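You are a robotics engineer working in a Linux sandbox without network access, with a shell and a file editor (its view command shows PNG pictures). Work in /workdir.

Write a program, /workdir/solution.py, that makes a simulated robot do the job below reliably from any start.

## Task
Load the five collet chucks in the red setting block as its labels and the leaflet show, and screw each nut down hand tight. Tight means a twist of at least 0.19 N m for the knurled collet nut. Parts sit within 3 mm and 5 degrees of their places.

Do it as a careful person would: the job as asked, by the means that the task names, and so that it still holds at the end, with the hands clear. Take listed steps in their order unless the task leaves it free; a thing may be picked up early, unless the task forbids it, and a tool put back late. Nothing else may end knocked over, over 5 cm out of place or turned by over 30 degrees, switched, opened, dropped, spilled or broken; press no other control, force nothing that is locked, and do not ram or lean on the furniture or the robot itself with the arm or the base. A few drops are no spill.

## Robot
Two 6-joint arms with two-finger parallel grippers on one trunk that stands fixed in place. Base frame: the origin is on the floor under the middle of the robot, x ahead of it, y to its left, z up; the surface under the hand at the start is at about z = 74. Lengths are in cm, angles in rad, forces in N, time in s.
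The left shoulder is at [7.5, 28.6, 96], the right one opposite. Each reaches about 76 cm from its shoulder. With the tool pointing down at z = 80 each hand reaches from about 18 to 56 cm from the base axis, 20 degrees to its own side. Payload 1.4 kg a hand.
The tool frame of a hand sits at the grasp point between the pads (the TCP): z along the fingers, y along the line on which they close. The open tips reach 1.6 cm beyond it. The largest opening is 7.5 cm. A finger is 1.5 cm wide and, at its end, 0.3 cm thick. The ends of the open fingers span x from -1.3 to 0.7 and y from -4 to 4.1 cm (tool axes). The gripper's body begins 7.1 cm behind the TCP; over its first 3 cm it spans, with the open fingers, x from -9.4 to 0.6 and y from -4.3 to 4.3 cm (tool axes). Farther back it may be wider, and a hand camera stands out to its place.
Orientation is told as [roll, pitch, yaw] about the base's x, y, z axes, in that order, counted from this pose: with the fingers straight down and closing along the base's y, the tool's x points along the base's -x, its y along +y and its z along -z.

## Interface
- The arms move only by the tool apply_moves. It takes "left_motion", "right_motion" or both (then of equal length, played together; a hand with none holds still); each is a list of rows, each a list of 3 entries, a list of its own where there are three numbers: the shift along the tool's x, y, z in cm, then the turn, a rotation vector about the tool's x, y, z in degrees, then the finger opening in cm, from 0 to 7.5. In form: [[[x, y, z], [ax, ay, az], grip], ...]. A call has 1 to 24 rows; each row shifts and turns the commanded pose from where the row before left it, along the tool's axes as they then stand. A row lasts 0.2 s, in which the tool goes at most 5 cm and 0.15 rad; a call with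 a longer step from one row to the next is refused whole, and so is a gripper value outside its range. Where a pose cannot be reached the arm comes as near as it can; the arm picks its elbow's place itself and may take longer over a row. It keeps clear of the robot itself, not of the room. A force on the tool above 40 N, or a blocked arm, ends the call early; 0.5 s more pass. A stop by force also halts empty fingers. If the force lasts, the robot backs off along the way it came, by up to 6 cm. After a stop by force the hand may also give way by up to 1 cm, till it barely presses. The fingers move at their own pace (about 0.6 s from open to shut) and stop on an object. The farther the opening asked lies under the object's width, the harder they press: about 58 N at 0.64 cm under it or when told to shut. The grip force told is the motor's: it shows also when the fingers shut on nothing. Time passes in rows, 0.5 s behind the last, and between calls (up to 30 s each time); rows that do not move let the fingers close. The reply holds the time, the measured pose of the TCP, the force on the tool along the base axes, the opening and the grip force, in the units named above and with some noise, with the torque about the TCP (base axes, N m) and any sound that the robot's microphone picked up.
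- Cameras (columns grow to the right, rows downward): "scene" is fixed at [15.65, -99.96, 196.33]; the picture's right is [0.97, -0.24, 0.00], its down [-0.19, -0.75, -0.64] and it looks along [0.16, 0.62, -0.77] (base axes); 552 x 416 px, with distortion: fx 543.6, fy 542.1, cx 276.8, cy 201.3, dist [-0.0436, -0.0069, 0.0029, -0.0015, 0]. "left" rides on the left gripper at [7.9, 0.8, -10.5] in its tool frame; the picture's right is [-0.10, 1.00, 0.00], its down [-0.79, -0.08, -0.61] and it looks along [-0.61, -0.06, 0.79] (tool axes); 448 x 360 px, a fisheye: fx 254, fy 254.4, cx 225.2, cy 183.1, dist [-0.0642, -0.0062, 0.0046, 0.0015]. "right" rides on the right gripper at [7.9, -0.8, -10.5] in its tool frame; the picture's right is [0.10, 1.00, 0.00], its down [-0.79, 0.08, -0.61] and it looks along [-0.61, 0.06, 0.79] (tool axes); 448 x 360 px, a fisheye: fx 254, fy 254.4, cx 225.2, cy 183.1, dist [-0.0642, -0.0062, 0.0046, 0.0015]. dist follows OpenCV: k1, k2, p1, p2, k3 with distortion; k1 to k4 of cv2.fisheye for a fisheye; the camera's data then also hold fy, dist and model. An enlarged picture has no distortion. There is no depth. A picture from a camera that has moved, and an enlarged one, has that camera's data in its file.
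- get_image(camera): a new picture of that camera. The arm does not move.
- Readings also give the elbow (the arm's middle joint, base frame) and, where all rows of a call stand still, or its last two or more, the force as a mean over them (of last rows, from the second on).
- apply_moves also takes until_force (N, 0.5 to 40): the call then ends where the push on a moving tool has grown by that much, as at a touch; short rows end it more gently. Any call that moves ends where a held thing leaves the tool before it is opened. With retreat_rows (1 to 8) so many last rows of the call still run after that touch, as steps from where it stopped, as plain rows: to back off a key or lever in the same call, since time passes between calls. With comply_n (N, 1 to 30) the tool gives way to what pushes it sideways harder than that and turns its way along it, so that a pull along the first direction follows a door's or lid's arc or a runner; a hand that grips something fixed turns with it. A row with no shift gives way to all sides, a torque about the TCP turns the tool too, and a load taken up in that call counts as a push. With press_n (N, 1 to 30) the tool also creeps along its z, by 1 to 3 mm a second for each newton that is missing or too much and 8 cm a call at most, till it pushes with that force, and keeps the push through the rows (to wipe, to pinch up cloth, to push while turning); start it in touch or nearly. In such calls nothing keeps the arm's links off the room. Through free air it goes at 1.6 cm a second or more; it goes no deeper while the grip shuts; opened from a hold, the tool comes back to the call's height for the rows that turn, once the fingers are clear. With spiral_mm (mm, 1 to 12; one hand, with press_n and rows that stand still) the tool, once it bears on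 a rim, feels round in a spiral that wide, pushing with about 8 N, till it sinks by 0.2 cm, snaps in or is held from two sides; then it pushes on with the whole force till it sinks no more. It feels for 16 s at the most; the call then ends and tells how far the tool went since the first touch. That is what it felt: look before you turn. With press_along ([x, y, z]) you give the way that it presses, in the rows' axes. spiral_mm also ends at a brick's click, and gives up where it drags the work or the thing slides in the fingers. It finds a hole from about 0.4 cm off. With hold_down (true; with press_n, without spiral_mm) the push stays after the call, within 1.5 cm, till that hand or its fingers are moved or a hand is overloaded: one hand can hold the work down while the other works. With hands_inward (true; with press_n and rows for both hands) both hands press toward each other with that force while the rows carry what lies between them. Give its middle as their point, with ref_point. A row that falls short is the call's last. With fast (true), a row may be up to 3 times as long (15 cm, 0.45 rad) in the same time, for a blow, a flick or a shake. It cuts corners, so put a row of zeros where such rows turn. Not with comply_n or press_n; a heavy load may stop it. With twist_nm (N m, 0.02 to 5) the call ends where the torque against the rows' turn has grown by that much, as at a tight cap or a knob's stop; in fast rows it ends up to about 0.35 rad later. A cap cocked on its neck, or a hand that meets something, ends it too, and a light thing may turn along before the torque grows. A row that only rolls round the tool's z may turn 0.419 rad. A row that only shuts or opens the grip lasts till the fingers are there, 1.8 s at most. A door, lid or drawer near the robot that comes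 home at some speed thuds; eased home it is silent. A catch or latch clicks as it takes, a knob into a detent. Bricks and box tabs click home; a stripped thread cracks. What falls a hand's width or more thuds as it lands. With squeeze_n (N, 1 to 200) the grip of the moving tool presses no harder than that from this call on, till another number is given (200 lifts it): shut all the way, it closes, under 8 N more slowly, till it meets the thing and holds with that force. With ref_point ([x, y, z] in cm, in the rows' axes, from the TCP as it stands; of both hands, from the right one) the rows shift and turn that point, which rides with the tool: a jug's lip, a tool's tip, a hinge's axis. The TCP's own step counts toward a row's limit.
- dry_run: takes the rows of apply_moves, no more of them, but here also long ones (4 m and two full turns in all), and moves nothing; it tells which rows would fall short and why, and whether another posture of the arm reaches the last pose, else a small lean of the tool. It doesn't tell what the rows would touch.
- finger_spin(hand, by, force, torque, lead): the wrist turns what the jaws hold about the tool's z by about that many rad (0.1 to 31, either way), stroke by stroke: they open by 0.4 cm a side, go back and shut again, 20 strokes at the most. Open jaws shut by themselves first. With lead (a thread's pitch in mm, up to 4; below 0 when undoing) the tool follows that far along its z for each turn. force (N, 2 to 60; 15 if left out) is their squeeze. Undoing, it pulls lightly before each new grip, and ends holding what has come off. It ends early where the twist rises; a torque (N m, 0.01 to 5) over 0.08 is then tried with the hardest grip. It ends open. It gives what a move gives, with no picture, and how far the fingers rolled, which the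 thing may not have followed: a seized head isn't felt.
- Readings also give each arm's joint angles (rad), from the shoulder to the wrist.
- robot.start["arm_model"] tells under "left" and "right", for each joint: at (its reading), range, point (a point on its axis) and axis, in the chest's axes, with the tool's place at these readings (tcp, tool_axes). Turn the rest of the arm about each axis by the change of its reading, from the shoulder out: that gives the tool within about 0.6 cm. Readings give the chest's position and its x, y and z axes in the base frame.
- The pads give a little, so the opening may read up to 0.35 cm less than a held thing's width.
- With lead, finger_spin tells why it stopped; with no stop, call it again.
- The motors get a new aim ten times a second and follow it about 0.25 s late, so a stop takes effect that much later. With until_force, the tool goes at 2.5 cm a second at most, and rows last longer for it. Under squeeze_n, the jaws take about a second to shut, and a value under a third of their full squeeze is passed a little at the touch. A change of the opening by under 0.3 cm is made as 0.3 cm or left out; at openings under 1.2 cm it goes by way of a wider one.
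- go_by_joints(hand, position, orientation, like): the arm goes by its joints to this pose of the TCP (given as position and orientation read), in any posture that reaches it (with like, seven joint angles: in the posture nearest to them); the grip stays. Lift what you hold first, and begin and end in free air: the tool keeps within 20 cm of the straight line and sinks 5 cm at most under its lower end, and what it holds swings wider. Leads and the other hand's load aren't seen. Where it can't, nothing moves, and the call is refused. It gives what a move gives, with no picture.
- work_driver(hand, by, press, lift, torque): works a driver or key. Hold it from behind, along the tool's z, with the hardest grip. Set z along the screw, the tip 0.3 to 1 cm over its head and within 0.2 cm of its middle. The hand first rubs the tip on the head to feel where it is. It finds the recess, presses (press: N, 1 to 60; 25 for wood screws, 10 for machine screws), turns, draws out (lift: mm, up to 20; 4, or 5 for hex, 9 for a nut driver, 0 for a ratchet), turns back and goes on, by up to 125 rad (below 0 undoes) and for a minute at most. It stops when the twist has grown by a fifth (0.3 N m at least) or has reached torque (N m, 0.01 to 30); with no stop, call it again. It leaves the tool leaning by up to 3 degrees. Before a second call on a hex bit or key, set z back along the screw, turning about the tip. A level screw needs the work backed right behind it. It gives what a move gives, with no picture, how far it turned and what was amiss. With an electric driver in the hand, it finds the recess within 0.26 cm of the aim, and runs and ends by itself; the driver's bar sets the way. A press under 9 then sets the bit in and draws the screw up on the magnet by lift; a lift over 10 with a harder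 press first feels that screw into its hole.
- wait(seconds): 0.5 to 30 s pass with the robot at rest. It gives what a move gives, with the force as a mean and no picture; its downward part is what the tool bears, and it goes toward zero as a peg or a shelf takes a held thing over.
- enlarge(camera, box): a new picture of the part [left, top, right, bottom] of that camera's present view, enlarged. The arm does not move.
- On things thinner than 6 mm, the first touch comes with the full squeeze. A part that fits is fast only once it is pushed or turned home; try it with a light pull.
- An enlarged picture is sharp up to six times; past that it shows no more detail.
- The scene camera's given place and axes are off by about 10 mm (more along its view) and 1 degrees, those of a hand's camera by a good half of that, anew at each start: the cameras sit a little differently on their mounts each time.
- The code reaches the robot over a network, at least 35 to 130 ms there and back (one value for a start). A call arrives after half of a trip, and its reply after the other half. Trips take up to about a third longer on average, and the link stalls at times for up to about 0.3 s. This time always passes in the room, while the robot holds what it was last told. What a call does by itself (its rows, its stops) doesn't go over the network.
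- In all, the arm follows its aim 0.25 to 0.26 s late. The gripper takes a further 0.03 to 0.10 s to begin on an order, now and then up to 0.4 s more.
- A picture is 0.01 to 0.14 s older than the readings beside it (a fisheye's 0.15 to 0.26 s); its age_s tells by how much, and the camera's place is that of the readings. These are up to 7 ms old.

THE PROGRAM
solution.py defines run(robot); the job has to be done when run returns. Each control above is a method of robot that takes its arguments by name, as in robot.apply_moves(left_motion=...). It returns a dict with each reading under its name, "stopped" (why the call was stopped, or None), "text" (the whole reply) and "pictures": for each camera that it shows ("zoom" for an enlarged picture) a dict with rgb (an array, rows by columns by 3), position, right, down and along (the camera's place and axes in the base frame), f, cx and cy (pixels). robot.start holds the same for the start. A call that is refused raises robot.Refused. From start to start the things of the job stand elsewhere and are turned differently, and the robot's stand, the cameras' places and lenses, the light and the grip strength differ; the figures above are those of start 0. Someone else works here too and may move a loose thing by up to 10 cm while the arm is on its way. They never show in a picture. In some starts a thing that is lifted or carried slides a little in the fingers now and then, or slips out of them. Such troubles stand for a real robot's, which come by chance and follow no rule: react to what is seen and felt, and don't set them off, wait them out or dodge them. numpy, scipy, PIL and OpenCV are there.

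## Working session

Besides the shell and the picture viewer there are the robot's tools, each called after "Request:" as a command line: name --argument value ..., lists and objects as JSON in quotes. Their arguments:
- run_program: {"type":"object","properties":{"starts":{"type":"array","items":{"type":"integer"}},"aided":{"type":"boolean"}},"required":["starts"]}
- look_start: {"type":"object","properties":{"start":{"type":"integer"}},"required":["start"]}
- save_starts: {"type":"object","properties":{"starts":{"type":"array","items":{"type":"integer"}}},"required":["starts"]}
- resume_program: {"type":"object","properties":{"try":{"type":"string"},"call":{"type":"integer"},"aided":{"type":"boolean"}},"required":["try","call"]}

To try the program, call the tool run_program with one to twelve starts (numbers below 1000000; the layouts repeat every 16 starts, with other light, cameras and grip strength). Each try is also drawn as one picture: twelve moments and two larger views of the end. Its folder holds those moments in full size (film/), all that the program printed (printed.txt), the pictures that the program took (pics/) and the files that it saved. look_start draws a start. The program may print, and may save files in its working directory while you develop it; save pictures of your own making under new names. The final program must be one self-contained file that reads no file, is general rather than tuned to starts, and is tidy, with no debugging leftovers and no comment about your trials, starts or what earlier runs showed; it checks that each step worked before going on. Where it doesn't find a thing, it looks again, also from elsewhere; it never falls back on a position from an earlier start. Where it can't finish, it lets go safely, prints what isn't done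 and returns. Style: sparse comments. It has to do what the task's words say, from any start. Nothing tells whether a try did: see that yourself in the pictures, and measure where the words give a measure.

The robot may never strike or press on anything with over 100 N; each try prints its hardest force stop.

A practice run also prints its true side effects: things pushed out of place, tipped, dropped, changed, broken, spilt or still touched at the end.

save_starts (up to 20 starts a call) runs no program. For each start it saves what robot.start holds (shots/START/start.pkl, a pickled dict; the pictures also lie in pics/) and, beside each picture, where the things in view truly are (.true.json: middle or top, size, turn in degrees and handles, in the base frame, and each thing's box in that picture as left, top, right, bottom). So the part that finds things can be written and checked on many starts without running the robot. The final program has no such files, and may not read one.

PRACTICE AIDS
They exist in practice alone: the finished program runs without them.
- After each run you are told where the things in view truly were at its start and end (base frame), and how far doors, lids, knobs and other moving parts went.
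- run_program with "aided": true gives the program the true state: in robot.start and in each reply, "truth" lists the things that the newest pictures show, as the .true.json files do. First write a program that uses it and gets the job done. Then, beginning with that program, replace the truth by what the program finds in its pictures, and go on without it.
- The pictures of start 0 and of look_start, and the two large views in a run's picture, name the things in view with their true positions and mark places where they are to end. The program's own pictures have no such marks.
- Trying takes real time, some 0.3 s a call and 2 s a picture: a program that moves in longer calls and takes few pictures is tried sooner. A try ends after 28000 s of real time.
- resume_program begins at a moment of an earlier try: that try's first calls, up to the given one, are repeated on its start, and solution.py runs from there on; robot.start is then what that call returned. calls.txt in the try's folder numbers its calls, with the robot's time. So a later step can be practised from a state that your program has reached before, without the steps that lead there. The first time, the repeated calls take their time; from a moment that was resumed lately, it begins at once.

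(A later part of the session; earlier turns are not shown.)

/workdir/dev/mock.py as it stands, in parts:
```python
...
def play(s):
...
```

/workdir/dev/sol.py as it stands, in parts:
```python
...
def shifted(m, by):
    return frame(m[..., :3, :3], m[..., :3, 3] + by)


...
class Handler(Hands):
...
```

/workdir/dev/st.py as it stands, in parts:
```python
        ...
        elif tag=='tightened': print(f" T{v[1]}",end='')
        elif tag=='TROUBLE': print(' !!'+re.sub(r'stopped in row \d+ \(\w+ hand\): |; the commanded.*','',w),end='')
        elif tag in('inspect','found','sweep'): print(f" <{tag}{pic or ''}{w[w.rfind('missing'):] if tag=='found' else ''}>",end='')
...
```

```bash
cd /workdir/dev; cat > q.py <<'E'
import mock,os,sys
g=os.getcwd;os.getcwd=lambda:'start77'
L=mock.loadsol
def ls():
    m=L()
    def lose(self,part): part.pose=m.shifted(part.pose,-.7*m.Z)
    m.Handler.lose=lose
    return m
mock.loadsol=ls
for s in (29,17): mock.play(s)
E
timeout 200 python3 q.py; grep -h "MOVE cutter" /tmp/m/29/log.txt /tmp/m/17/log.txt
```

```text
All five chucks are loaded and tight.
29 sim 1901 calls 1039 pics 226 cpu 28 moves 21 trouble 0 set()
All five chucks are loaded and tight.
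17 sim 2036 calls 1128 pics 233 cpu 29 moves 24 trouble 0 set()
[412 t629 r17 c17] MOVE cutter9@[ 49.3 -39.1  79.7] right 0.27 to 9 [50.52 -0.2  85.  ] 5.60 30.00
[435 t655 r17 c17] MOVE cutter8@[ 49.7 -43.1  78. ] right 0.55 to 8 [50.51  6.2  85.  ] 5.23 40.00
[459 t687 r18 c18] MOVE cutter12@[ 48.4 -56.2  74.6] right 0.78 to 12 [ 50.55 -13.    85.  ] 6.28 60.00
[483 t718 r19 c19] MOVE cutter10@[ 35.1 -39.1  74.5] right 0.87 to 10 [50.53 -6.6  85.  ] 6.37 60.00
[508 t752 r19 c19] MOVE cutter6@[ 43.6 -51.1  74.3] right 1.42 to 6 [50.49 12.6  85.  ] 5.65 90.00
[458 t711 r18 c18] MOVE cutter9@[ 48.8 -27.7  79.7] right 0.49 to 9 [51.22  9.46 85.  ] 5.53 40.00
[482 t746 r19 c19] MOVE cutter12@[35.2 -1.4 74.6] left 0.75 to 12 [51.09 -3.34 85.  ] 6.37 60.00
[507 t782 r19 c19] MOVE cutter8@[ 48.  -31.6  78. ] right 0.78 to 8 [51.28 15.86 85.  ] 5.16 50.00
[532 t818 r20 c20] MOVE cutter10@[ 30.4 -25.7  74.5] right 0.87 to 10 [51.15  3.06 85.  ] 6.37 60.00
[556 t848 r20 c20] MOVE cutter6@[ 31.4 -16.5  74.3] right 1.42 to 6 [51.35 22.26 85.  ] 5.65 90.00
```

```bash
cd /workdir; cp -r dev/src keep/src_ctx10a; ls dev/STOP; tail -22 solution.py | head -5
```

```text
def lay_cutters(job, sizes):
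    """Practice only: lays cutters on the bench and forgets them."""
    for size in sizes:
        part = next(t for t in job.things if t.kind == "cutter" and t.size == size)
ls: cannot access 'dev/STOP': No such file or directory
```

Request:
run_program --starts '[68,72,77,81,79,83,80,87,76,78,82,90]'

```text
start 68: the program ran to its end; ended at 2467 s after 1531 calls; force stops 0; side effects: none; picture: runs/023_start68/film.png
truly, at the start (base frame, cm): collet chuck middle [50.6, 54.6, 76.0], turned 12.0 degrees; red collet middle [33.5, -15.0, 75.8], turned -39.0 degrees; gold twist drill middle [52.6, -30.2, 79.0], turned -86.0 degrees; collet chuck middle [55.6, 50.2, 76.3], turned 97.0 degrees; yellow collet middle [41.7, -0.6, 75.8], turned -102.0 degrees; silver slot drill middle [53.4, -42.2, 78.0], turned -86.0 degrees; collet chuck middle [50.2, 23.5, 76.2], turned 17.0 degrees; green collet middle [47.2, -0.5, 75.8], turned -164.0 degrees; grey reamer middle [53.2, -38.2, 79.6], turned -86.0 degrees; collet chuck middle [64.3, 30.3, 76.2], turned 33.0 degrees; blue collet middle [35.0, -20.7, 75.8], turned -1.0 degrees; black spot drill middle [52.3, -26.2, 78.4], turned -86.0 degrees; collet chuck middle [46.3, 10.4, 75.9], turned -55.0 degrees; white collet middle [58.4, -52.2, 75.8], turned -146.0 degrees; purple end mill middle [52.9, -34.2, 78.5], turned -86.0 degrees; knurled collet nut middle [42.4, -10.6, 75.1], turned 83.0 degrees
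truly, at the end (base frame, cm): collet chuck middle [56.0, 0.0, 81.0], turned 89.0 degrees; red collet middle [56.0, 12.8, 86.8], turned -30.0 degrees; gold twist drill middle [56.0, 12.8, 89.6], turned -90.0 degrees; collet chuck middle [56.0, 12.8, 81.0], turned -91.0 degrees; yellow collet middle [56.0, 6.4, 86.8], turned -179.0 degrees; silver slot drill middle [55.9, 6.4, 88.6], turned -120.0 degrees; collet chuck middle [56.0, -6.4, 81.0], turned 89.0 degrees; green collet middle [56.0, 0.0, 86.8], turned -149.0 degrees; grey reamer middle [56.0, 0.0, 90.2], turned -89.0 degrees; collet chuck middle [56.0, 6.4, 81.0], turned 89.0 degrees; blue collet middle [56.0, -6.4, 86.8], turned -121.0 degrees; black spot drill middle [56.0, -6.4, 89.0], turned -91.0 degrees; collet chuck middle [56.0, -12.8, 81.0], turned -91.0 degrees; white collet middle [56.0, -12.8, 86.8], turned -123.0 degrees; purple end mill middle [56.0, -12.8, 89.1], turned -10.0 degrees; knurled collet nut middle [56.0, 6.4, 87.6], turned 95.0 degrees
All five chucks are loaded and tight.

start 72: the program ran to its end; ended at 2804 s after 1768 calls; force stops 0; side effects: none; picture: runs/023_start72/film.png
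truly, at the start (base frame, cm): collet chuck middle [31.1, 41.1, 75.9], turned 15.0 degrees; red collet middle [50.1, -4.7, 74.9], turned 58.0 degrees; gold twist drill middle [56.8, -21.7, 79.0], turned -65.0 degrees; collet chuck middle [38.1, 20.7, 76.3], turned -58.0 degrees; yellow collet middle [42.8, 2.3, 75.8], turned 56.0 degrees; silver slot drill middle [61.7, -32.6, 78.0], turned -65.0 degrees; collet chuck middle [59.4, 31.5, 76.2], turned 94.0 degrees; green collet middle [45.9, -3.9, 75.8], turned -157.0 degrees; grey reamer middle [60.1, -29.0, 79.6], turned -65.0 degrees; collet chuck middle [62.0, 51.3, 75.9], turned 6.0 degrees; blue collet middle [45.2, -39.6, 75.8], turned -101.0 degrees; black spot drill middle [55.1, -18.1, 78.4], turned -65.0 degrees; collet chuck middle [54.8, 40.6, 75.9], turned -43.0 degrees; white collet middle [47.1, 1.1, 75.8], turned -168.0 degrees; purple end mill middle [58.4, -25.4, 78.5], turned -65.0 degrees; knurled collet nut middle [43.4, 24.0, 75.1], turned 79.0 degrees
truly, at the end (base frame, cm): collet chuck middle [56.0, 22.8, 81.0], turned 89.0 degrees; red collet middle [56.0, 22.8, 86.8], turned -121.0 degrees; gold twist drill middle [55.9, 22.9, 89.6], turned -91.0 degrees; collet chuck middle [56.0, -2.8, 81.0], turned -91.0 degrees; yellow collet middle [56.0, 16.5, 86.8], turned 58.0 degrees; silver slot drill middle [56.0, 16.5, 88.6], turned -3.0 degrees; collet chuck middle [56.0, 3.6, 81.0], turned 88.0 degrees; green collet middle [56.0, 10.0, 86.8], turned -151.0 degrees; grey reamer middle [56.0, 10.0, 90.2], turned -16.0 degrees; collet chuck middle [56.0, 10.0, 81.0], turned -91.0 degrees; blue collet middle [56.1, 3.6, 86.8], turned -90.0 degrees; black spot drill middle [56.1, 3.6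, 89.0], turned 2.0 degrees; collet chuck middle [56.0, 16.4, 81.0], turned 89.0 degrees; white collet middle [56.0, -2.8, 86.8], turned -132.0 degrees; purple end mill middle [56.0, -2.8, 89.1], turned -161.0 degrees; knurled collet nut middle [56.0, 16.4, 87.6], turned -4.0 degrees
All five chucks are loaded and tight.

start 77: the program ran to its end; ended at 1684 s after 1080 calls; force stops 0; side effects: none; picture: runs/023_start77/film.png
truly, at the start (base frame, cm): collet chuck middle [49.4, 27.6, 76.2], turned -105.0 degrees; red collet middle [61.7, -26.8, 75.8], turned -175.0 degrees; gold twist drill middle [49.2, -30.7, 79.0], turned -86.0 degrees; collet chuck middle [32.6, -2.7, 75.9], turned 76.0 degrees; silver slot drill middle [50.1, -42.7, 78.0], turned -86.0 degrees; collet chuck middle [33.6, 11.4, 76.2], turned -3.0 degrees; green collet middle [39.5, 5.1, 75.8], turned -19.0 degrees; grey reamer middle [49.8, -38.7, 79.6], turned -86.0 degrees; collet chuck middle [45.0, 4.2, 76.2], turned -176.0 degrees; blue collet middle [39.2, -45.9, 75.8], turned -148.0 degrees; black spot drill middle [48.9, -26.7, 78.4], turned -86.0 degrees; collet chuck middle [51.6, 36.1, 75.9], turned -173.0 degrees; purple end mill middle [49.5, -34.7, 78.5], turned -86.0 degrees; knurled collet nut middle [56.9, -13.9, 75.1], turned 148.0 degrees; knurled collet nut middle [42.1, -6.2, 75.1], turned -1.0 degrees; knurled collet nut middle [27.1, 6.1, 75.1], turned -50.0 degrees
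truly, at the end (base frame, cm): collet chuck middle [51.0, 0.1, 81.0], turned -90.0 degrees; red collet middle [51.0, 12.8, 86.8], turned 177.0 degrees; gold twist drill middle [33.6, -41.2, 74.3], turned -168.0 degrees; collet chuck middle [51.0, -12.8, 81.0], turned -91.0 degrees; yellow collet middle [51.1, 6.4, 86.8], turned 146.0 degrees; silver slot drill middle [51.0, 6.4, 88.6], turned -156.0 degrees; collet chuck middle [51.0, 12.8, 81.0], turned 89.0 degrees; green collet middle [51.0, 0.0, 86.8], turned -150.0 degrees; grey reamer middle [51.1, 0.0, 90.2], turned -10.0 degrees; collet chuck middle [51.0, -6.4, 81.0], turned 90.0 degrees; blue collet middle [51.0, -6.4, 86.8], turned 128.0 degrees; black spot drill middle [32.7, -18.8, 74.5], turned 25.0 degrees; collet chuck middle [51.0, 6.4, 81.0], turned 90.0 degrees; white collet middle [51.0, -12.7, 86.8], turned 104.0 degrees; purple end mill middle [51.0, -12.7, 89.1], turned -76.0 degrees; knurled collet nut middle [37.2, -12.5, 75.1], turned 149.0 degrees
Stopped: no hand can take the cutter
Not done: cutter for 6 mm, cutter for 10 mm, nut for 6 mm, nut for 8 mm, nut for 9 mm, nut for 10 mm, nut for 12 mm

start 81: the program ran to its end; ended at 2069 s after 1351 calls; force stops 1, the hardest at 40 N; side effects: none; picture: runs/023_start81/film.png
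truly, at the start (base frame, cm): collet chuck middle [40.3, 26.1, 75.9], turned 63.0 degrees; red collet middle [62.5, -8.8, 75.8], turned 78.0 degrees; gold twist drill middle [50.5, -19.2, 79.0], turned -101.0 degrees; collet chuck middle [32.7, 33.1, 81.0], turned -13.0 degrees; yellow collet middle [45.3, -23.5, 75.0], turned -90.0 degrees; silver slot drill middle [48.2, -31.0, 78.0], turned -101.0 degrees; collet chuck middle [26.4, 20.1, 76.2], turned -147.0 degrees; green collet middle [60.6, -3.5, 75.8], turned -149.0 degrees; grey reamer middle [49.0, -27.0, 79.6], turned -101.0 degrees; collet chuck middle [38.2, 59.5, 76.2], turned -86.0 degrees; blue collet middle [34.0, -7.9, 75.8], turned -33.0 degrees; black spot drill middle [51.3, -15.3, 78.4], turned -101.0 degrees; collet chuck middle [52.2, 38.2, 76.2], turned 8.0 degrees; white collet middle [26.7, -18.7, 75.8], turned 159.0 degrees; purple end mill middle [49.8, -23.1, 78.5], turned -101.0 degrees; knurled collet nut middle [37.3, 16.2, 75.1], turned 150.0 degrees
truly, at the end (base frame, cm): collet chuck middle [51.0, 10.0, 81.0], turned -90.0 degrees; red collet middle [51.0, 22.9, 86.8], turned 41.0 degrees; gold twist drill middle [51.0, 22.9, 89.6], turned -109.0 degrees; collet chuck middle [51.0, 16.4, 81.0], turned 90.0 degrees; yellow collet middle [51.0, 16.4, 86.8], turned -59.0 degrees; silver slot drill middle [42.5, -45.6, 74.4], turned -17.0 degrees; collet chuck middle [51.0, -2.8, 81.0], turned 89.0 degrees; green collet middle [51.0, 10.0, 86.8], turned 163.0 degrees; grey reamer middle [37.9, 10.2, 74.5], turned -120.0 degrees; collet chuck middle [51.0, 3.7, 81.0], turned 90.0 degrees; blue collet middle [51.0, 3.6, 86.8], turned -105.0 degrees; black spot drill middle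 [51.0, 3.6, 89.0], turned -75.0 degrees; collet chuck middle [51.0, 22.9, 81.0], turned -90.0 degrees; white collet middle [50.9, -2.7, 86.8], turned 111.0 degrees; purple end mill middle [51.0, -2.8, 89.1], turned 149.0 degrees; knurled collet nut middle [37.3, 16.2, 75.1], turned 150.0 degrees
Stopped: no hand can take the cutter
Not done: cutter for 9 mm, nut for 6 mm, nut for 8 mm, nut for 9 mm, nut for 10 mm, nut for 12 mm

start 79: the program ran to its end; ended at 1175 s after 668 calls; force stops 0; side effects: tc chuck4 on the floor; picture: runs/023_start79/film.png
truly, at the start (base frame, cm): collet chuck middle [57.5, 26.9, 75.9], turned 176.0 degrees; red collet middle [35.6, -30.3, 75.8], turned 48.0 degrees; gold twist drill middle [55.4, -29.8, 79.0], turned -93.0 degrees; collet chuck middle [34.3, 45.0, 76.0], turned 153.0 degrees; yellow collet middle [30.8, -16.5, 75.8], turned 138.0 degrees; silver slot drill middle [54.9, -41.8, 78.0], turned -93.0 degrees; collet chuck middle [37.7, -0.5, 76.2], turned 151.0 degrees; green collet middle [50.4, -12.0, 75.8], turned 147.0 degrees; grey reamer middle [55.1, -37.8, 79.6], turned -93.0 degrees; collet chuck middle [40.5, 14.6, 76.2], turned 58.0 degrees; blue collet middle [44.5, -43.3, 75.8], turned -15.0 degrees; black spot drill middle [55.6, -25.8, 78.4], turned -93.0 degrees; collet chuck middle [49.3, 11.3, 76.2], turned -17.0 degrees; white collet middle [44.6, -47.6, 75.8], turned 165.0 degrees; purple end mill middle [55.2, -33.8, 78.5], turned -93.0 degrees; knurled collet nut middle [36.9, -15.4, 75.1], turned -84.0 degrees
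truly, at the end (base frame, cm): collet chuck middle [56.0, -6.4, 81.0], turned 89.0 degrees; red collet middle [35.6, -30.3, 75.8], turned 48.0 degrees; gold twist drill middle [54.7, -25.8, 79.0], turned -96.0 degrees; collet chuck middle [56.0, 0.0, 81.0], turned -90.0 degrees; yellow collet middle [30.8, -16.5, 75.8], turned 138.0 degrees; silver slot drill middle [54.6, -37.8, 78.0], turned -105.0 degrees; collet chuck middle [56.0, 12.8, 81.0], turned 90.0 degrees; green collet middle [50.4, -12.0, 75.8], turned 147.0 degrees; grey reamer middle [54.7, -33.8, 79.6], turned -105.0 degrees; collet chuck middle [23.0, 11.8, 2.3], turned -168.0 degrees; blue collet middle [44.5, -43.3, 75.8], turned -15.0 degrees; black spot drill middle [54.7, -21.8, 78.4], turned -97.0 degrees; collet chuck middle [56.0, -12.8, 81.0], turned -90.0 degrees; white collet middle [44.6, -47.6, 75.8], turned 165.0 degrees; purple end mill middle [54.7, -29.9, 78.5], turned -75.0 degrees; knurled collet nut middle [36.9, -15.4, 75.1], turned -84.0 degrees
Stopped: a chuck is not to be found
Not done: chuck for 8 mm, collet for 6 mm, collet for 8 mm, collet for 9 mm, collet for 10 mm, collet for 12 mm, cutter for 6 mm, cutter for 8 mm, cutter for 9 mm, cutter for 10 mm, cutter for 12 mm, nut for 6 mm, nut for 8 mm, nut for 9 mm, nut for 10 mm, nut for 12 mm

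start 83: the program ran to its end; ended at 2657 s after 1559 calls; force stops 0; side effects: none; picture: runs/023_start83/film.png
truly, at the start (base frame, cm): collet chuck middle [26.7, 31.7, 76.0], turned -135.0 degrees; red collet middle [38.2, -12.6, 75.8], turned -85.0 degrees; gold twist drill middle [49.3, -35.2, 79.0], turned -83.0 degrees; collet chuck middle [52.7, 25.1, 76.2], turned -159.0 degrees; yellow collet middle [51.0, -60.1, 75.8], turned -54.0 degrees; silver slot drill middle [50.8, -47.1, 78.0], turned -83.0 degrees; collet chuck middle [45.0, 8.5, 76.2], turned 1.0 degrees; green collet middle [33.0, -45.8, 75.8], turned 70.0 degrees; grey reamer middle [50.3, -43.1, 79.6], turned -83.0 degrees; collet chuck middle [49.8, 42.7, 76.0], turned 80.0 degrees; blue collet middle [43.5, -10.2, 75.8], turned 174.0 degrees; black spot drill middle [48.8, -31.2, 78.4], turned -83.0 degrees; collet chuck middle [39.0, -2.8, 76.2], turned 90.0 degrees; white collet middle [28.1, -38.9, 75.8], turned -102.0 degrees; purple end mill middle [49.8, -39.2, 78.5], turned -83.0 degrees; knurled collet nut middle [38.1, 1.6, 75.1], turned 79.0 degrees
truly, at the end (base frame, cm): collet chuck middle [51.0, -17.8, 81.0], turned -91.0 degrees; red collet middle [50.9, 7.8, 86.8], turned -88.0 degrees; gold twist drill middle [50.9, 7.8, 89.6], turned -88.0 degrees; collet chuck middle [51.0, 1.4, 81.0], turned 89.0 degrees; yellow collet middle [51.0, 1.4, 86.8], turned -31.0 degrees; silver slot drill middle [51.0, 1.4, 88.6], turned -91.0 degrees; collet chuck middle [51.0, -11.4, 81.0], turned -91.0 degrees; green collet middle [51.0, -5.0, 86.8], turned 119.0 degrees; grey reamer middle [51.0, -5.0, 90.2], turned -89.0 degrees; collet chuck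 middle [51.0, 7.8, 81.0], turned -91.0 degrees; blue collet middle [51.0, -11.4, 86.8], turned -150.0 degrees; black spot drill middle [51.0, -11.4, 89.0], turned 179.0 degrees; collet chuck middle [51.0, -5.0, 81.0], turned 89.0 degrees; purple end mill middle [51.0, -17.8, 89.1], turned -38.0 degrees; knurled collet nut middle [51.0, -17.8, 87.6], turned -30.0 degrees; knurled collet nut middle [51.0, 7.8, 87.6], turned 22.0 degrees
All five chucks are loaded and tight.

start 80: the program ran to its end; ended at 2357 s after 1381 calls; force stops 0; side effects: none; picture: runs/023_start80/film.png
truly, at the start (base frame, cm): collet chuck middle [26.6, 31.9, 75.9], turned -30.0 degrees; red collet middle [63.2, -41.4, 75.8], turned 23.0 degrees; gold twist drill middle [47.3, -37.4, 79.0], turned -86.0 degrees; collet chuck middle [41.9, 37.4, 76.2], turned -117.0 degrees; yellow collet middle [57.3, -30.6, 74.9], turned 61.0 degrees; silver slot drill middle [48.1, -49.4, 78.0], turned -86.0 degrees; collet chuck middle [42.7, 0.8, 76.2], turned -44.0 degrees; green collet middle [56.8, -38.2, 75.8], turned -51.0 degrees; grey reamer middle [47.8, -45.4, 79.6], turned -86.0 degrees; collet chuck middle [28.1, -1.7, 75.9], turned 134.0 degrees; blue collet middle [29.8, -43.1, 75.8], turned -129.0 degrees; black spot drill middle [47.0, -33.4, 78.4], turned -86.0 degrees; collet chuck middle [57.0, 24.5, 75.9], turned 113.0 degrees; white collet middle [39.8, -7.7, 75.8], turned -10.0 degrees; purple end mill middle [47.6, -41.4, 78.5], turned -86.0 degrees; knurled collet nut middle [61.3, -29.8, 75.1], turned -138.0 degrees
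truly, at the end (base frame, cm): collet chuck middle [51.0, -22.8, 81.0], turned -91.0 degrees; red collet middle [51.0, 2.8, 86.8], turned 66.0 degrees; gold twist drill middle [51.0, 2.8, 89.6], turned -114.0 degrees; collet chuck middle [51.0, 2.8, 81.0], turned 89.0 degrees; yellow collet middle [50.9, -3.6, 86.8], turned 5.0 degrees; silver slot drill middle [51.0, -3.6, 88.6], turned -85.0 degrees; collet chuck middle [51.0, -3.6, 81.0], turned -91.0 degrees; green collet middle [51.0, -10.0, 86.8], turned -55.0 degrees; grey reamer middle [51.0, -10.0, 90.2], turned 107.0 degrees; collet chuck middle [51.0, -16.4, 81.0], turned 89.0 degrees; blue collet middle [51.0, -16.4, 86.8], turned 53.0 degrees; black spot drill middle [51.0, -16.4, 89.0], turned 172.0 degrees; collet chuck middle [51.0, -10.0, 81.0], turned 90.0 degrees; white collet middle [51.0, -22.8, 86.8], turned 29.0 degrees; purple end mill middle [51.0, -22.8, 89.1], turned -51.0 degrees; knurled collet nut middle [51.0, -22.8, 87.6], turned -137.0 degrees
All five chucks are loaded and tight.

start 87: the program ran to its end; ended at 2388 s after 1437 calls; force stops 1, the hardest at 40 N; side effects: none; picture: runs/023_start87/film.png
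truly, at the start (base frame, cm): red collet middle [73.0, -28.4, 75.8], turned 175.0 degrees; gold twist drill middle [53.9, -34.9, 79.0], turned -92.0 degrees; collet chuck middle [45.5, 12.4, 75.9], turned -85.0 degrees; yellow collet middle [34.2, -31.6, 75.8], turned -9.0 degrees; silver slot drill middle [53.6, -46.9, 78.0], turned -92.0 degrees; collet chuck middle [42.8, 1.6, 76.2], turned 63.0 degrees; green collet middle [42.2, -9.4, 75.8], turned 133.0 degrees; grey reamer middle [53.7, -42.9, 79.6], turned -92.0 degrees; collet chuck middle [61.1, 20.1, 76.2], turned 27.0 degrees; blue collet middle [48.2, -55.3, 75.8], turned 2.0 degrees; black spot drill middle [54.0, -30.9, 78.4], turned -92.0 degrees; collet chuck middle [37.8, 10.1, 75.9], turned -122.0 degrees; white collet middle [46.9, -45.6, 76.6], turned 115.0 degrees; purple end mill middle [53.8, -38.9, 78.5], turned -92.0 degrees; knurled collet nut middle [43.5, -19.0, 75.1], turned 136.0 degrees; knurled collet nut middle [47.2, -7.1, 75.1], turned 5.0 degrees
truly, at the end (base frame, cm): collet chuck middle [56.0, 1.4, 81.0], turned 89.0 degrees; red collet middle [56.0, 7.8, 86.8], turned -158.0 degrees; gold twist drill middle [56.0, 7.8, 89.6], turned -68.0 degrees; collet chuck middle [56.0, -17.8, 81.0], turned 89.0 degrees; yellow collet middle [56.0, 1.4, 86.8], turned -6.0 degrees; silver slot drill middle [56.0, 1.4, 88.6], turned -126.0 degrees; collet chuck middle [56.0, -11.3, 81.0], turned -91.0 degrees; green collet middle [56.0, -5.0, 86.8], turned 171.0 degrees; grey reamer middle [56.0, -5.0, 90.2], turned -93.0 degrees; collet chuck middle [56.0, -5.0, 81.0], turned 89.0 degrees; blue collet middle [56.0, -11.3, 86.8], turned 59.0 degrees; black spot drill middle [56.0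, -11.4, 89.0], turned -32.0 degrees; collet chuck middle [56.0, 7.8, 81.0], turned -91.0 degrees; white collet middle [56.1, -17.8, 86.8], turned 29.0 degrees; purple end mill middle [56.1, -17.8, 89.1], turned -31.0 degrees; knurled collet nut middle [56.0, -17.8, 87.6], turned 39.0 degrees
All five chucks are loaded and tight.

start 76: the program ran to its end; ended at 2317 s after 1500 calls; force stops 1, the hardest at 40 N; side effects: none; picture: runs/023_start76/film.png
truly, at the start (base frame, cm): collet chuck middle [59.9, 32.9, 75.9], turned 101.0 degrees; red collet middle [58.2, -21.0, 75.8], turned 40.0 degrees; gold twist drill middle [51.8, -24.0, 79.0], turned -92.0 degrees; collet chuck middle [36.5, 54.7, 76.2], turned -111.0 degrees; yellow collet middle [44.5, 0.1, 75.8], turned -22.0 degrees; silver slot drill middle [51.5, -36.0, 78.0], turned -92.0 degrees; collet chuck middle [32.9, 4.1, 76.2], turned 14.0 degrees; green collet middle [41.5, -4.7, 75.8], turned -28.0 degrees; grey reamer middle [51.6, -32.0, 79.6], turned -92.0 degrees; collet chuck middle [41.2, 9.8, 76.2], turned -4.0 degrees; blue collet middle [65.2, -18.9, 75.8], turned 149.0 degrees; black spot drill middle [51.9, -20.0, 78.4], turned -92.0 degrees; collet chuck middle [48.3, 17.2, 75.9], turned -17.0 degrees; white collet middle [34.5, -29.8, 75.8], turned -69.0 degrees; purple end mill middle [51.7, -28.0, 78.5], turned -92.0 degrees; knurled collet nut middle [35.6, -23.8, 75.1], turned -162.0 degrees
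truly, at the end (base frame, cm): collet chuck middle [56.0, -1.4, 81.0], turned 89.0 degrees; red collet middle [56.0, 17.8, 86.8], turned -6.0 degrees; gold twist drill middle [56.0, 17.8, 89.6], turned -97.0 degrees; collet chuck middle [56.0, 5.0, 81.0], turned 89.0 degrees; yellow collet middle [56.0, 11.5, 86.8], turned -31.0 degrees; silver slot drill middle [56.0, 11.4, 88.6], turned -1.0 degrees; collet chuck middle [56.0, 11.4, 81.0], turned 89.0 degrees; green collet middle [56.0, 5.0, 86.8], turned -91.0 degrees; grey reamer middle [56.0, 5.0, 90.2], turned -91.0 degrees; collet chuck middle [56.0, -7.8, 81.0], turned -92.0 degrees; blue collet middle [56.0, -1.4, 86.8], turned 180.0 degrees; black spot drill middle [56.0, -1.4, 89.0], turned -61.0 degrees; collet chuck middle [56.0, 17.8, 81.0], turned -91.0 degrees; white collet middle [55.9, -7.8, 86.8], turned -4.0 degrees; purple end mill middle [56.0, -7.8, 89.1], turned -4.0 degrees; knurled collet nut middle [56.0, 11.4, 87.6], turned -126.0 degrees
All five chucks are loaded and tight.

start 78: the program ran to its end; ended at 2343 s after 1425 calls; force stops 1, the hardest at 40 N; side effects: none; picture: runs/023_start78/film.png
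truly, at the start (base frame, cm): collet chuck middle [37.6, 37.0, 81.0], turned -90.0 degrees; red collet middle [39.4, -30.3, 75.8], turned 52.0 degrees; gold twist drill middle [53.2, -29.2, 79.0], turned -88.0 degrees; collet chuck middle [45.5, 47.5, 75.9], turned -107.0 degrees; yellow collet middle [39.3, -5.5, 75.8], turned -7.0 degrees; silver slot drill middle [53.7, -41.2, 78.0], turned -88.0 degrees; collet chuck middle [35.5, 6.9, 76.2], turned -128.0 degrees; green collet middle [46.8, -4.3, 75.8], turned 106.0 degrees; grey reamer middle [53.6, -37.2, 79.6], turned -88.0 degrees; collet chuck middle [33.2, 15.2, 76.2], turned -94.0 degrees; blue collet middle [58.7, -23.1, 75.8], turned -20.0 degrees; black spot drill middle [53.1, -25.2, 78.4], turned -88.0 degrees; collet chuck middle [49.2, 14.8, 76.2], turned -37.0 degrees; white collet middle [47.4, -14.0, 75.8], turned 72.0 degrees; purple end mill middle [53.4, -33.2, 78.5], turned -88.0 degrees; knurled collet nut middle [42.0, -12.2, 75.1], turned 146.0 degrees
truly, at the end (base frame, cm): collet chuck middle [56.0, 12.8, 81.0], turned 89.0 degrees; red collet middle [56.0, 12.8, 86.8], turned 47.0 degrees; gold twist drill middle [56.0, 12.8, 89.6], turned -43.0 degrees; collet chuck middle [56.0, 6.4, 81.0], turned 89.0 degrees; yellow collet middle [56.0, 6.5, 86.8], turned -1.0 degrees; silver slot drill middle [56.1, 6.4, 88.6], turned -150.0 degrees; collet chuck middle [56.0, -6.4, 81.0], turned 89.0 degrees; green collet middle [56.0, 0.0, 86.8], turned -151.0 degrees; grey reamer middle [56.0, 0.0, 90.2], turned -91.0 degrees; collet chuck middle [56.0, 0.0, 81.0], turned 90.0 degrees; blue collet middle [56.0, -6.4, 86.8], turned -21.0 degrees; black spot drill middle [56.0, -6.4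, 89.0], turned -21.0 degrees; collet chuck middle [56.0, -12.7, 81.0], turned 89.0 degrees; white collet middle [56.0, -12.8, 86.8], turned -31.0 degrees; purple end mill middle [55.9, -12.7, 89.1], turned -31.0 degrees; knurled collet nut middle [56.0, 12.8, 87.6], turned -168.0 degrees
All five chucks are loaded and tight.

start 82: the program ran to its end; ended at 2540 s after 1564 calls; force stops 0; side effects: none; picture: runs/023_start82/film.png
truly, at the start (base frame, cm): collet chuck middle [32.7, 13.2, 75.9], turned 29.0 degrees; red collet middle [40.0, -41.4, 75.8], turned 147.0 degrees; gold twist drill middle [55.1, -32.9, 79.0], turned -96.0 degrees; collet chuck middle [53.9, 46.0, 76.2], turned -139.0 degrees; yellow collet middle [41.2, -9.5, 75.8], turned 38.0 degrees; silver slot drill middle [53.9, -44.8, 78.0], turned -96.0 degrees; collet chuck middle [38.2, -0.7, 76.2], turned 51.0 degrees; green collet middle [58.1, -23.4, 75.8], turned -38.0 degrees; grey reamer middle [54.3, -40.8, 79.6], turned -96.0 degrees; collet chuck middle [57.8, 27.8, 76.2], turned 80.0 degrees; blue collet middle [35.3, -36.8, 75.8], turned 50.0 degrees; black spot drill middle [55.5, -28.9, 78.4], turned -96.0 degrees; collet chuck middle [43.9, 17.7, 76.0], turned -70.0 degrees; white collet middle [68.7, -32.0, 75.8], turned -135.0 degrees; purple end mill middle [54.7, -36.9, 78.5], turned -96.0 degrees; knurled collet nut middle [70.6, -8.8, 75.1], turned -5.0 degrees
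truly, at the end (base frame, cm): collet chuck middle [56.0, 6.4, 81.0], turned -91.0 degrees; red collet middle [56.1, 12.8, 86.8], turned 29.0 degrees; gold twist drill middle [56.1, 12.8, 89.6], turned -31.0 degrees; collet chuck middle [56.0, 12.8, 81.0], turned -91.0 degrees; yellow collet middle [56.0, 6.4, 86.8], turned 111.0 degrees; silver slot drill middle [56.0, 6.4, 88.6], turned -9.0 degrees; collet chuck middle [56.0, -6.4, 81.0], turned -91.0 degrees; green collet middle [56.0, 0.0, 86.8], turned -37.0 degrees; grey reamer middle [56.0, 0.0, 90.2], turned -97.0 degrees; collet chuck middle [56.0, 0.0, 81.0], turned 88.0 degrees; blue collet middle [56.0, -6.4, 86.8], turned -24.0 degrees; black spot drill middle [56.0, -6.4, 89.0], turned -54.0 degrees; collet chuck middle [56.0, -12.8, 81.0], turned 89.0 degrees; white collet middle [56.0, -12.8, 86.8], turned -146.0 degrees; purple end mill middle [56.0, -12.8, 89.1], turned 179.0 degrees; knurled collet nut middle [56.0, -6.4, 87.6], turned -128.0 degrees
All five chucks are loaded and tight.

start 90: the program ran to its end; ended at 2205 s after 1357 calls; force stops 0; side effects: none; picture: runs/023_start90/film.png
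truly, at the start (base frame, cm): collet chuck middle [47.2, 21.2, 76.0], turned -36.0 degrees; red collet middle [33.2, -40.8, 75.8], turned -111.0 degrees; gold twist drill middle [47.4, -31.0, 79.0], turned -94.0 degrees; collet chuck middle [42.2, 11.4, 76.0], turned -49.0 degrees; yellow collet middle [49.1, -52.2, 75.8], turned 10.0 degrees; silver slot drill middle [46.7, -43.0, 78.0], turned -94.0 degrees; collet chuck middle [39.6, 0.1, 76.2], turned 105.0 degrees; green collet middle [57.3, 6.5, 75.8], turned -45.0 degrees; grey reamer middle [46.9, -39.0, 79.6], turned -94.0 degrees; collet chuck middle [30.7, 8.8, 76.2], turned -118.0 degrees; blue collet middle [59.1, -40.8, 75.8], turned 148.0 degrees; black spot drill middle [47.7, -27.0, 78.4], turned -94.0 degrees; collet chuck middle [54.7, 40.9, 76.2], turned 20.0 degrees; white collet middle [27.5, -18.3, 75.8], turned 174.0 degrees; purple end mill middle [47.2, -35.0, 78.5], turned -94.0 degrees; knurled collet nut middle [36.4, -12.5, 75.1], turned 161.0 degrees
truly, at the end (base frame, cm): collet chuck middle [51.0, -12.8, 81.0], turned 90.0 degrees; red collet middle [51.0, 12.8, 86.8], turned -114.0 degrees; gold twist drill middle [51.0, 12.8, 89.6], turned 6.0 degrees; collet chuck middle [51.0, 12.8, 81.0], turned 89.0 degrees; yellow collet middle [51.0, 6.4, 86.8], turned 59.0 degrees; silver slot drill middle [51.0, 6.4, 88.6], turned -32.0 degrees; collet chuck middle [51.0, 0.0, 81.0], turned 89.0 degrees; green collet middle [51.0, 0.0, 86.8], turned -151.0 degrees; grey reamer middle [51.0, 0.0, 90.2], turned -100.0 degrees; collet chuck middle [51.0, -6.4, 81.0], turned 89.0 degrees; blue collet middle [51.0, -6.4, 86.8], turned 55.0 degrees; black spot drill middle [51.0,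 -6.4, 89.0], turned -135.0 degrees; collet chuck middle [51.0, 6.4, 81.0], turned 89.0 degrees; white collet middle [51.0, -12.8, 86.8], turned -99.0 degrees; purple end mill middle [51.0, -12.8, 89.1], turned 171.0 degrees; knurled collet nut middle [51.0, 6.4, 87.6], turned 135.0 degrees
All five chucks are loaded and tight.
```

```bash
cd /workdir; python3 dev/st.py 023_start79 | cut -c1-300; for s in 77 81; do awk '/LAY/{f=1} f' runs/023_start$s/log.txt | grep -v "steer\|SAVED\|guide\|watch" | cut -c1-210 | head -70; done
```

```text
== 023_start79
 <foundmissing ((cutter 6) (cutter 8) (collet 10) (collet 12) (cutter 12))> <inspectn001_> <inspectn002_> <inspectn003_> <inspectn004_> <inspectn005_> <inspectn006_> <inspectn007_> <inspectn008_>
88 chuck(35,45)l c1.6>9 g8.4/60 p76 p80 h57 h49 h53 L53/63z0.70 S-108. L66/56z0.73 S-108| L59/67z-0.07
151 chuck(39,-1)l c1.9>6 g7.8/80 p78 p76 h75 h77 h73 L66/61z0.84 S-132. L62/66z0.65 S-132. L66/68z0.64 S-132. L66/69z-0.08
236 chuck(59,27)l c2.1>10 g8.4/60 p92 p90 h69 h68 h62 L66/55z0.70 S-120| L63/72z-0.16
281 chuck(50,11)r c2.2>12 g11.1/40 p63 p74 h88 h84 h82(0.6) h65 L73/60z0.69 S-132. L64/56z0.59 S-132. L62/60z-0.06
348 chuck(42,15)l c3.1>No g7.8/90 p72 p71 <inspectn060_> <foundmissing ((chuck 0) (cutter 6) (collet 10) (cutter 12))> <inspectn061_> <inspectn062_> <inspectn063_> <inspectn064_> <inspectn065_> <inspectn066_> <inspectn067_> <inspectn068_> !!a chuck is not to be found <foundmissing ((chuck 0) (cutter
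END t1175 r2038 c127
[741 t1172 r1984 c99] LAY cutter6@[ 48.4 -31.   79.1] 1.04 [ 31.16 -36.99  75.  ]
[744 t1180 r1991 c99] n116_pregrasp 0.85 [ 0.14  0.02 -0.04]
[746 t1181 r1994 c99] n117_pregrasp 0.90 [ 0.17  0.04 -0.01]
[750 t1186 r1998 c99] closed 0.48 0.60 [-0.    0.08  0.13  0.   -0.   -0.  ]
[753 t1193 r2009 c99] n118_hold 0.93 [-0.04 -0.11  0.09] [-0.6   1.37  0.01]
[759 t1201 r2019 c100] LAY cutter10@[ 48.1 -27.   78.4] 0.93 [ 33.17 -22.82  75.2 ]
[761 t1206 r2025 c100] n119_pregrasp 0.80 [-0.    0.01 -0.05]
[764 t1208 r2028 c100] n120_pregrasp 0.81 [ 0.06  0.06 -0.01]
[767 t1212 r2032 c100] closed 0.88 1.00 [-0.06  0.02  0.01  0.   -0.    0.  ]
[770 t1219 r2043 c100] n121_hold 0.94 [-0.06  0.17 -0.15] [-0.08  0.59  0.  ]
[775 t1226 r2051 c101] LAY cutter12@[ 48.7 -35.   78.6] 0.90 [42.5  10.33 75.3 ]
[777 t1229 r2056 c101] n122_pregrasp 0.67 [-0.09  0.56  0.  ]
[780 t1232 r2059 c101] n123_pregrasp 0.68 [-0.12 -0.08  0.  ]
[784 t1237 r2065 c101] closed 1.06 1.20 [-0.18 -0.08  0.27  0.   -0.   -0.  ]
[787 t1243 r2076 c102] n124_hold 0.65 [-0.11 -0.07 -0.49] [-0.96 -0.64 -0.07]
[842 t1326 r2179 c105] found (cutter12@[41.   6.4 74.6]) doubtful () missing ((cutter 6) (cutter 10))
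[848 t1340 r2193 c105] n125_inspect [74.6 64.8 75.5] () () () ()
[854 t1348 r2205 c106] n126_inspect [40.7 64.5 75.5] () () (cutter10@[28.  65.7 74.5] cutter10@[29.6 65.7 74.5] cutter10@[29.6 65.7 74.5]) (0.30 0.26 0.23)
[860 t1357 r2215 c106] n127_inspect [66.2 64.8 75.5] () () () ()
[866 t1367 r2226 c107] n128_inspect [33.5 64.5 75.5] () () () ()
[872 t1379 r2239 c107] n129_inspect [ 26.9 -64.8  75.5] () () () ()
[878 t1388 r2252 c108] n130_inspect [24.8 64.8 75.5] () () (cutter10@[22.  58.8 74.4]) (0.34)
[885 t1403 r2269 c108] n131_inspect [ 50.  -18.6  76.3] () () () ()
[892 t1417 r2284 c109] n132_inspect [ 55.1 -11.1  75.5] () () () ()
[898 t1429 r2298 c110] n133_inspect [ 32.14 -41.54  76.  ] (cutter6@[ 32.9 -41.6  74.3]) (0.78) (cutter10@[ 22.7 -23.6  74.5]) (0.31)
[948 t1504 r2391 c112] found () doubtful () missing ((cutter 10))
[954 t1516 r2403 c113] n134_inspect [71.6 64.5 75.5] () () (cutter10@[74.7 64.7 74.4]) (0.32)
[960 t1528 r2417 c114] n135_inspect [41.3 64.5 75.5] (cutter10@[50.6 65.  74.3]) (0.48) () ()
[960 t1528 r2417 c114] MOVE cutter9@[ 49.  -38.9  79.7] right 0.27 to 9 [50.26 -0.24 85.  ] 5.60 30.00
[962 t1533 r2423 c114] n136_pregrasp 0.84 [ 0.02 -0.16  0.02]
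[966 t1536 r2427 c114] n137_pregrasp 0.87 [ 0.11 -0.15 -0.04]
[970 t1540 r2432 c114] closed 0.77 0.90 [-0.12 -0.04 -0.1   0.   -0.01 -0.  ]
[975 t1550 r2449 c115] n139_hold 0.94 [-0.31 -0.    0.07] [ 1.17  0.5  -0.  ]
[980 t1554 r2457 c115] n141_hold 0.83 [-0.08  0.1   0.  ] [-0.03 -0.07 -0.02]
[985 t1558 r2463 c115] n143_hold 0.94 [ 0.06 -0.01  0.04] [-0.09  0.03  0.  ]
[990 t1561 r2470 c115] n145_hold 0.99 [ 0.02 -0.05 -0.05] [0.05 0.18 0.01]
[995 t1564 r2476 c115] n147_hold 0.98 [-0.02  0.01 -0.  ] [ 0.04  0.02 -0.  ]
[1003 t1572 r2488 c115] n148_locate 0.80 0.92 [-0.03 -0.01  0.09] [0.01 0.   1.  ] (0.92 0.75)
[1003 t1572 r2488 c115] MOVE cutter8@[ 49.3 -43.   78. ] right 0.54 to 8 [50.25  6.16 85.  ] 5.23 40.00
[1005 t1577 r2494 c116] n149_pregrasp 0.82 [-0.37  0.01 -0.  ]
[1009 t1580 r2498 c116] n150_pregrasp 0.81 [0.13 0.17 0.07]
[1013 t1585 r2501 c116] closed 0.66 0.80 [-0.05 -0.04 -0.05  0.01 -0.    0.  ]
[1019 t1600 r2525 c116] n152_hold 0.88 [-0.08  0.02 -0.01] [-0.61 -0.07  0.  ]
[1024 t1604 r2533 c116] n154_hold 0.91 [-0.02 -0.   -0.05] [ 0.44 -0.3  -0.  ]
[1027 t1606 r2537 c116] n156_hold 0.85 [-0.04 -0.01 -0.01] [-0.94  0.29  0.01]
[1036 t1616 r2553 c117] n157_locate 0.87 0.69 [-0.05 -0.01 -0.01] [0.01 0.   1.  ] (0.69 0.52)
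[1036 t1616 r2553 c117] MOVE cutter12@[41.   6.4 74.6] left 0.77 to 12 [ 50.27 -13.04  85.  ] 6.37 60.00
[1040 t1628 r2564 c117] n158_pregrasp 0.90 [-0.43  0.25  0.01]
[1043 t1630 r2568 c117] n159_pregrasp 0.86 [-0.02  0.03  0.01]
[1048 t1637 r2574 c117] closed 1.08 1.20 [ 0.09 -0.07 -0.01  0.    0.01  0.01]
[1053 t1648 r2590 c117] n161_hold 0.81 [ 0.1   0.21 -0.31] [ 0.52  0.38 -0.  ]
[1058 t1652 r2600 c119] n163_hold 0.79 [-0.18 -0.21 -0.14] [-0.11  0.26 -0.07]
[1063 t1657 r2609 c119] n165_hold 0.74 [-0.12 -0.09  0.12] [-0.06  0.26 -0.  ]
[1067 t1660 r2615 c119] n167_hold 0.77 [0.05 0.06 0.04] [ 0.13 -0.22 -0.  ]
[1076 t1669 r2632 c120] n168_locate 0.66 0.80 [-0.03  0.01 -0.02] [0.01 0.   1.  ] (0.80 0.47)
[1076 t1669 r2632 c120] TROUBLE no hand can take the cutter
[1076 t1669 r2633 c121] TROUBLE no hand can take the cutter
[1076 t1669 r2633 c121] TROUBLE no hand can take the cutter
[1076 t1669 r2634 c121] TROUBLE no hand can take the cutter
[1076 t1669 r2634 c122] TROUBLE no hand can take the cutter
[1076 t1669 r2635 c122] TROUBLE no hand can take the cutter
[1076 t1669 r2635 c123] TROUBLE no hand can take the cutter
[1076 t1669 r2636 c123] TROUBLE no hand can take the cutter
[1076 t1669 r2636 c124] TROUBLE no hand can take the cutter
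[1080 t1684 r2649 c124] END 209 MB
[651 t1007 r1742 c70] LAY cutter8@[ 47.9 -31.4  78. ] 0.96 [ 42.44 -42.47  75.1 ]
[653 t1012 r1749 c70] n119_pregrasp 0.71 [-0.12 -0.06  0.02]
[656 t1014 r1755 c70] n120_pregrasp 0.82 [-0.11 -0.32  0.08]
[659 t1016 r1760 c71] n121_pregrasp 0.80 [0.05 0.01 0.  ]
[664 t1023 r1769 c71] closed 0.68 0.80 [0.21 0.08 0.1  0.   0.   0.  ]
[668 t1031 r1791 c71] n122_hold 0.96 [-0.04 -0.07 -0.44] [ 0.76 -0.01  0.  ]
[673 t1038 r1803 c71] LAY cutter9@[ 48.7 -27.5  79.7] 0.94 [ 34.35 -17.71  75.15]
[676 t1045 r1814 c71] n123_pregrasp 0.79 [-0.19 -0.26  0.02]
[679 t1047 r1818 c72] n124_pregrasp 0.74 [-0.07 -0.02 -0.04]
[683 t1053 r1825 c72] closed 0.80 0.90 [ 0.11 -0.02  0.08 -0.    0.    0.  ]
[686 t1059 r1837 c72] n125_hold 1.00 [-0.04  0.27 -0.06] [-1.87  0.78  0.  ]
[741 t1140 r1954 c76] found (cutter8@[ 35.7 -13.8  74.3]) doubtful (cutter8@[ 48.3 -27.4  78. ]) missing ((cutter 9))
[746 t1150 r1967 c76] n126_inspect [ 48.34 -27.44  78.02] () () () ()
[753 t1163 r1984 c77] n127_inspect [24.5 64.8 75.5] () () (cutter9@[23.4 57.3 74.4] cutter9@[23.4 57.2 74.5]) (0.29 0.28)
[760 t1176 r1999 c77] n128_inspect [24.2 -1.5 75.5] () () (cutter9@[22.4  7.5 74.5]) (0.22)
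[766 t1187 r2012 c78] n129_inspect [ 23.9 -54.9  75.5] (cutter9@[ 22.9 -37.3  74.4]) (0.69) () ()
[766 t1187 r2013 c79] MOVE cutter12@[ 49.5 -23.6  78.6] right 0.27 to 12 [50.94 -3.25 85.  ] 5.60 30.00
[769 t1196 r2021 c79] n130_pregrasp 0.71 [-0.24  0.08  0.01]
[771 t1198 r2024 c79] n131_pregrasp 0.73 [ 0.04 -0.    0.02]
[775 t1203 r2029 c79] closed 1.08 1.20 [ 0.06  0.05  0.14 -0.   -0.   -0.  ]
[781 t1218 r2054 c79] n133_hold 0.94 [-0.01  0.1   0.04] [0.22 0.04 0.  ]
[786 t1223 r2064 c79] n135_hold 0.94 [-0.04  0.06 -0.01] [-0.31 -0.08 -0.  ]
[791 t1226 r2070 c79] n137_hold 0.98 [ 0.04 -0.04 -0.02] [ 0.05 -0.1   0.  ]
[796 t1228 r2076 c80] n139_hold 0.87 [ 0.05 -0.    0.  ] [-0.39  0.05 -0.  ]
[801 t1232 r2084 c80] n141_hold 0.99 [-0.03 -0.02 -0.  ] [ 0.39 -0.01 -0.  ]
[813 t1244 r2107 c80] n142_locate 0.67 0.72 [ 0.02 -0.01  0.01] [-0.  0.  1.] (0.72 0.48)
[813 t1244 r2107 c80] MOVE cutter10@[ 51.1 -15.7  78.4] right 0.48 to 10 [50.99  3.15 85.  ] 5.53 40.00
[815 t1248 r2112 c80] n143_pregrasp 0.76 [-0.06 -0.19  0.02]
[819 t1251 r2116 c81] n144_pregrasp 0.80 [-0.11 -0.01  0.  ]
[824 t1258 r2123 c81] closed 0.84 1.00 [-0.05  0.02  0.08 -0.   -0.    0.  ]
[830 t1271 r2146 c81] n146_hold 0.91 [ 0.19  0.2  -0.49] [-1.   -1.81 -0.  ]
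[835 t1275 r2155 c81] n148_hold 0.82 [ 0.07 -0.05 -0.15] [-0.05  0.06 -0.  ]
[843 t1283 r2170 c81] n149_locate 0.80 0.76 [ 0.04 -0.02  0.04] [-0.  0.  1.] (0.76 0.48)
[843 t1283 r2170 c81] MOVE cutter6@[ 50.3 -19.7  79.1] left 0.76 to 6 [51.13 22.35 85.  ] 5.46 50.00
[846 t1291 r2179 c82] n150_pregrasp 0.84 [-0.17  0.07 -0.03]
[849 t1294 r2183 c82] n151_pregrasp 0.85 [ 0.02 -0.34  0.05]
[853 t1299 r2188 c82] closed 0.48 0.60 [-0.03 -0.01 -0.03  0.    0.   -0.  ]
[858 t1310 r2207 c82] n153_hold 0.94 [-0.17  0.27 -0.05] [0.28 0.31 0.  ]
[862 t1312 r2213 c82] n155_hold 0.95 [-0.01 -0.    0.07] [-0.09  0.01 -0.  ]
[870 t1320 r2227 c82] n156_locate 0.88 0.85 [-0.01 -0.01  0.08] [-0.  0.  1.] (0.85 0.63)
[870 t1320 r2227 c83] MOVE cutter9@[ 22.9 -37.3  74.4] right 0.98 to 9 [51.04  9.55 85.  ] 6.14 70.00
[873 t1328 r2235 c83] n157_pregrasp 0.55 [ 0.05 -0.98 -0.01]
[876 t1331 r2238 c83] n158_pregrasp 0.47 [ 0.03 -0.05  0.02]
[882 t1338 r2246 c83] closed 0.00 0.90 [ 0.03  0.52 -0.19 -0.02  0.01  0.  ]
[885 t1342 r2250 c83] TROUBLE the cutter is not between the fingers
[891 t1353 r2262 c84] n159_inspect [ 23.01 -38.35  76.  ] () () () ()
[941 t1428 r2361 c87] found () doubtful () missing ((cutter 9))
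[947 t1439 r2375 c88] n160_inspect [24.2  2.1 75.5] () () (cutter9@[ 23.3 -10.3  74.4] cutter9@[ 23.1 -15.1  74.4] cutter9@[ 23.4 -10.1  74.4]) (0.37 0.30 0.29)
[953 t1450 r2388 c88] n161_inspect [24.8 65.1 75.5] () () () ()
[959 t1460 r2401 c89] n162_inspect [ 23.9 -54.9  75.5] (cutter9@[ 22.9 -37.6  74.5]) (0.54) () ()
[959 t1460 r2402 c89] MOVE cutter9@[ 22.9 -37.6  74.5] right 0.96 to 9 [51.04  9.55 85.  ] 6.14 70.00
[961 t1465 r2407 c89] n163_pregrasp 0.50 [-0.22  0.01  0.  ]
[963 t1467 r2410 c90] n164_pregrasp 0.45 [0.25 0.02 0.02]
[972 t1477 r2418 c90] closed 0.00 0.90 [-0.13  0.57 -0.22 -0.01  0.01 -0.  ]
[975 t1482 r2422 c90] TROUBLE the cutter is not between the fingers
[981 t1492 r2433 c90] n165_inspect [ 22.96 -37.52  76.  ] (cutter9@[ 23.2 -21.1  74.4]) (0.47) () ()
[981 t1492 r2433 c90] MOVE cutter9@[ 23.2 -21.1  74.4] right 1.78 to 9 [51.04  9.55 85.  ] 6.14 70.00
[983 t1498 r2439 c91] n166_pregrasp 0.54 [1.01 1.1  0.01]
[985 t1500 r2443 c91] n167_pregrasp 0.57 [-0.85  1.12  0.01]
[988 t1503 r2447 c92] n168_pregrasp 0.58 [ 0.89  1.18 -0.  ]
[990 t1505 r2450 c92] n169_pregrasp 0.57 [-0.93  1.1   0.01]
[998 t1515 r2461 c92] closed 0.00 0.90 [-0.12 -0.51 -0.2   0.02  0.01  0.  ]
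[1001 t1519 r2465 c92] TROUBLE the cutter is not between the fingers
[1008 t1534 r2483 c93] n170_inspect [ 23.33 -16.62  76.  ] () () () ()
[1059 t1611 r2582 c96] found () doubtful () missing ((cutter 9))
[1066 t1626 r2598 c97] n171_inspect [24.5 64.8 75.5] () () () ()
[1072 t1638 r2612 c98] n172_inspect [24.2  1.8 75.5] (cutter9@[ 23.3 -15.5  74.5]) (0.50) () ()
[1072 t1638 r2612 c98] MOVE cutter9@[ 23.3 -15.5  74.5] right 3.09 to 9 [51.04  9.55 85.  ] 6.14 70.00
[1074 t1644 r2618 c98] n173_pregrasp 0.47 [-0.04  0.08 -0.  ]
[1077 t1646 r2622 c99] n174_pregrasp 0.50 [-0.03 -0.29 -0.01]
```

```bash
cd /workdir; grep -h "TROUBLE\|SOUND" runs/023_start{68,72,83,80,87,76,78,82,90}/log.txt /dev/null -H | sed 's/runs.023_start//; s/.log.txt//; s/; the commanded.*//' | cut -c1-150
```

```text
68:[354 t606 r959 c62] TROUBLE the fingers do not get round the part
68:[479 t782 r1288 c75] TROUBLE the collet is not where it was
72:[426 t749 r1214 c77] TROUBLE the chuck does not drop over the keys
83:[213 t419 r726 c43] TROUBLE the chuck does not drop over the keys
83:[1122 t1840 r2975 c93] TROUBLE the nut is not where it was
80:[335 t571 r945 c70] TROUBLE out of reach
80:[856 t1343 r2285 c101] TROUBLE the nut is not where it was
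87:[392 t665 r1130 c93] TROUBLE stopped in row 14 (right hand): the force on the tool passed its limit at 40 N (the readings are from after the stop)
76:[183 t296 r586 c48] TROUBLE stopped in row 8 (right hand): the force on the tool passed its limit at 40 N (the readings are from after the stop)
76:[311 t483 r823 c58] TROUBLE the collet is not where it was
76:[711 t937 r1735 c78] TROUBLE stopped in row 8 (left hand): the held thing left the tool
78:[151 t252 r558 c43] TROUBLE stopped in row 20 (left hand): the force on the tool passed its limit at 40 N (the readings are from after the stop)
78:[1091 t1738 r2995 c90] TROUBLE the nut is not where it was
82:[39 t74 r248 c33] TROUBLE the nut is not where it was
82:[600 t931 r1734 c89] TROUBLE the collet does not go in
90:[49 t85 r292 c35] TROUBLE stopped in row 1 (left hand): the held thing left the tool
90:[141 t228 r506 c44] TROUBLE stopped in row 13 (left hand): the held thing left the tool
90:[494 t731 r1254 c76] TROUBLE out of reach
```

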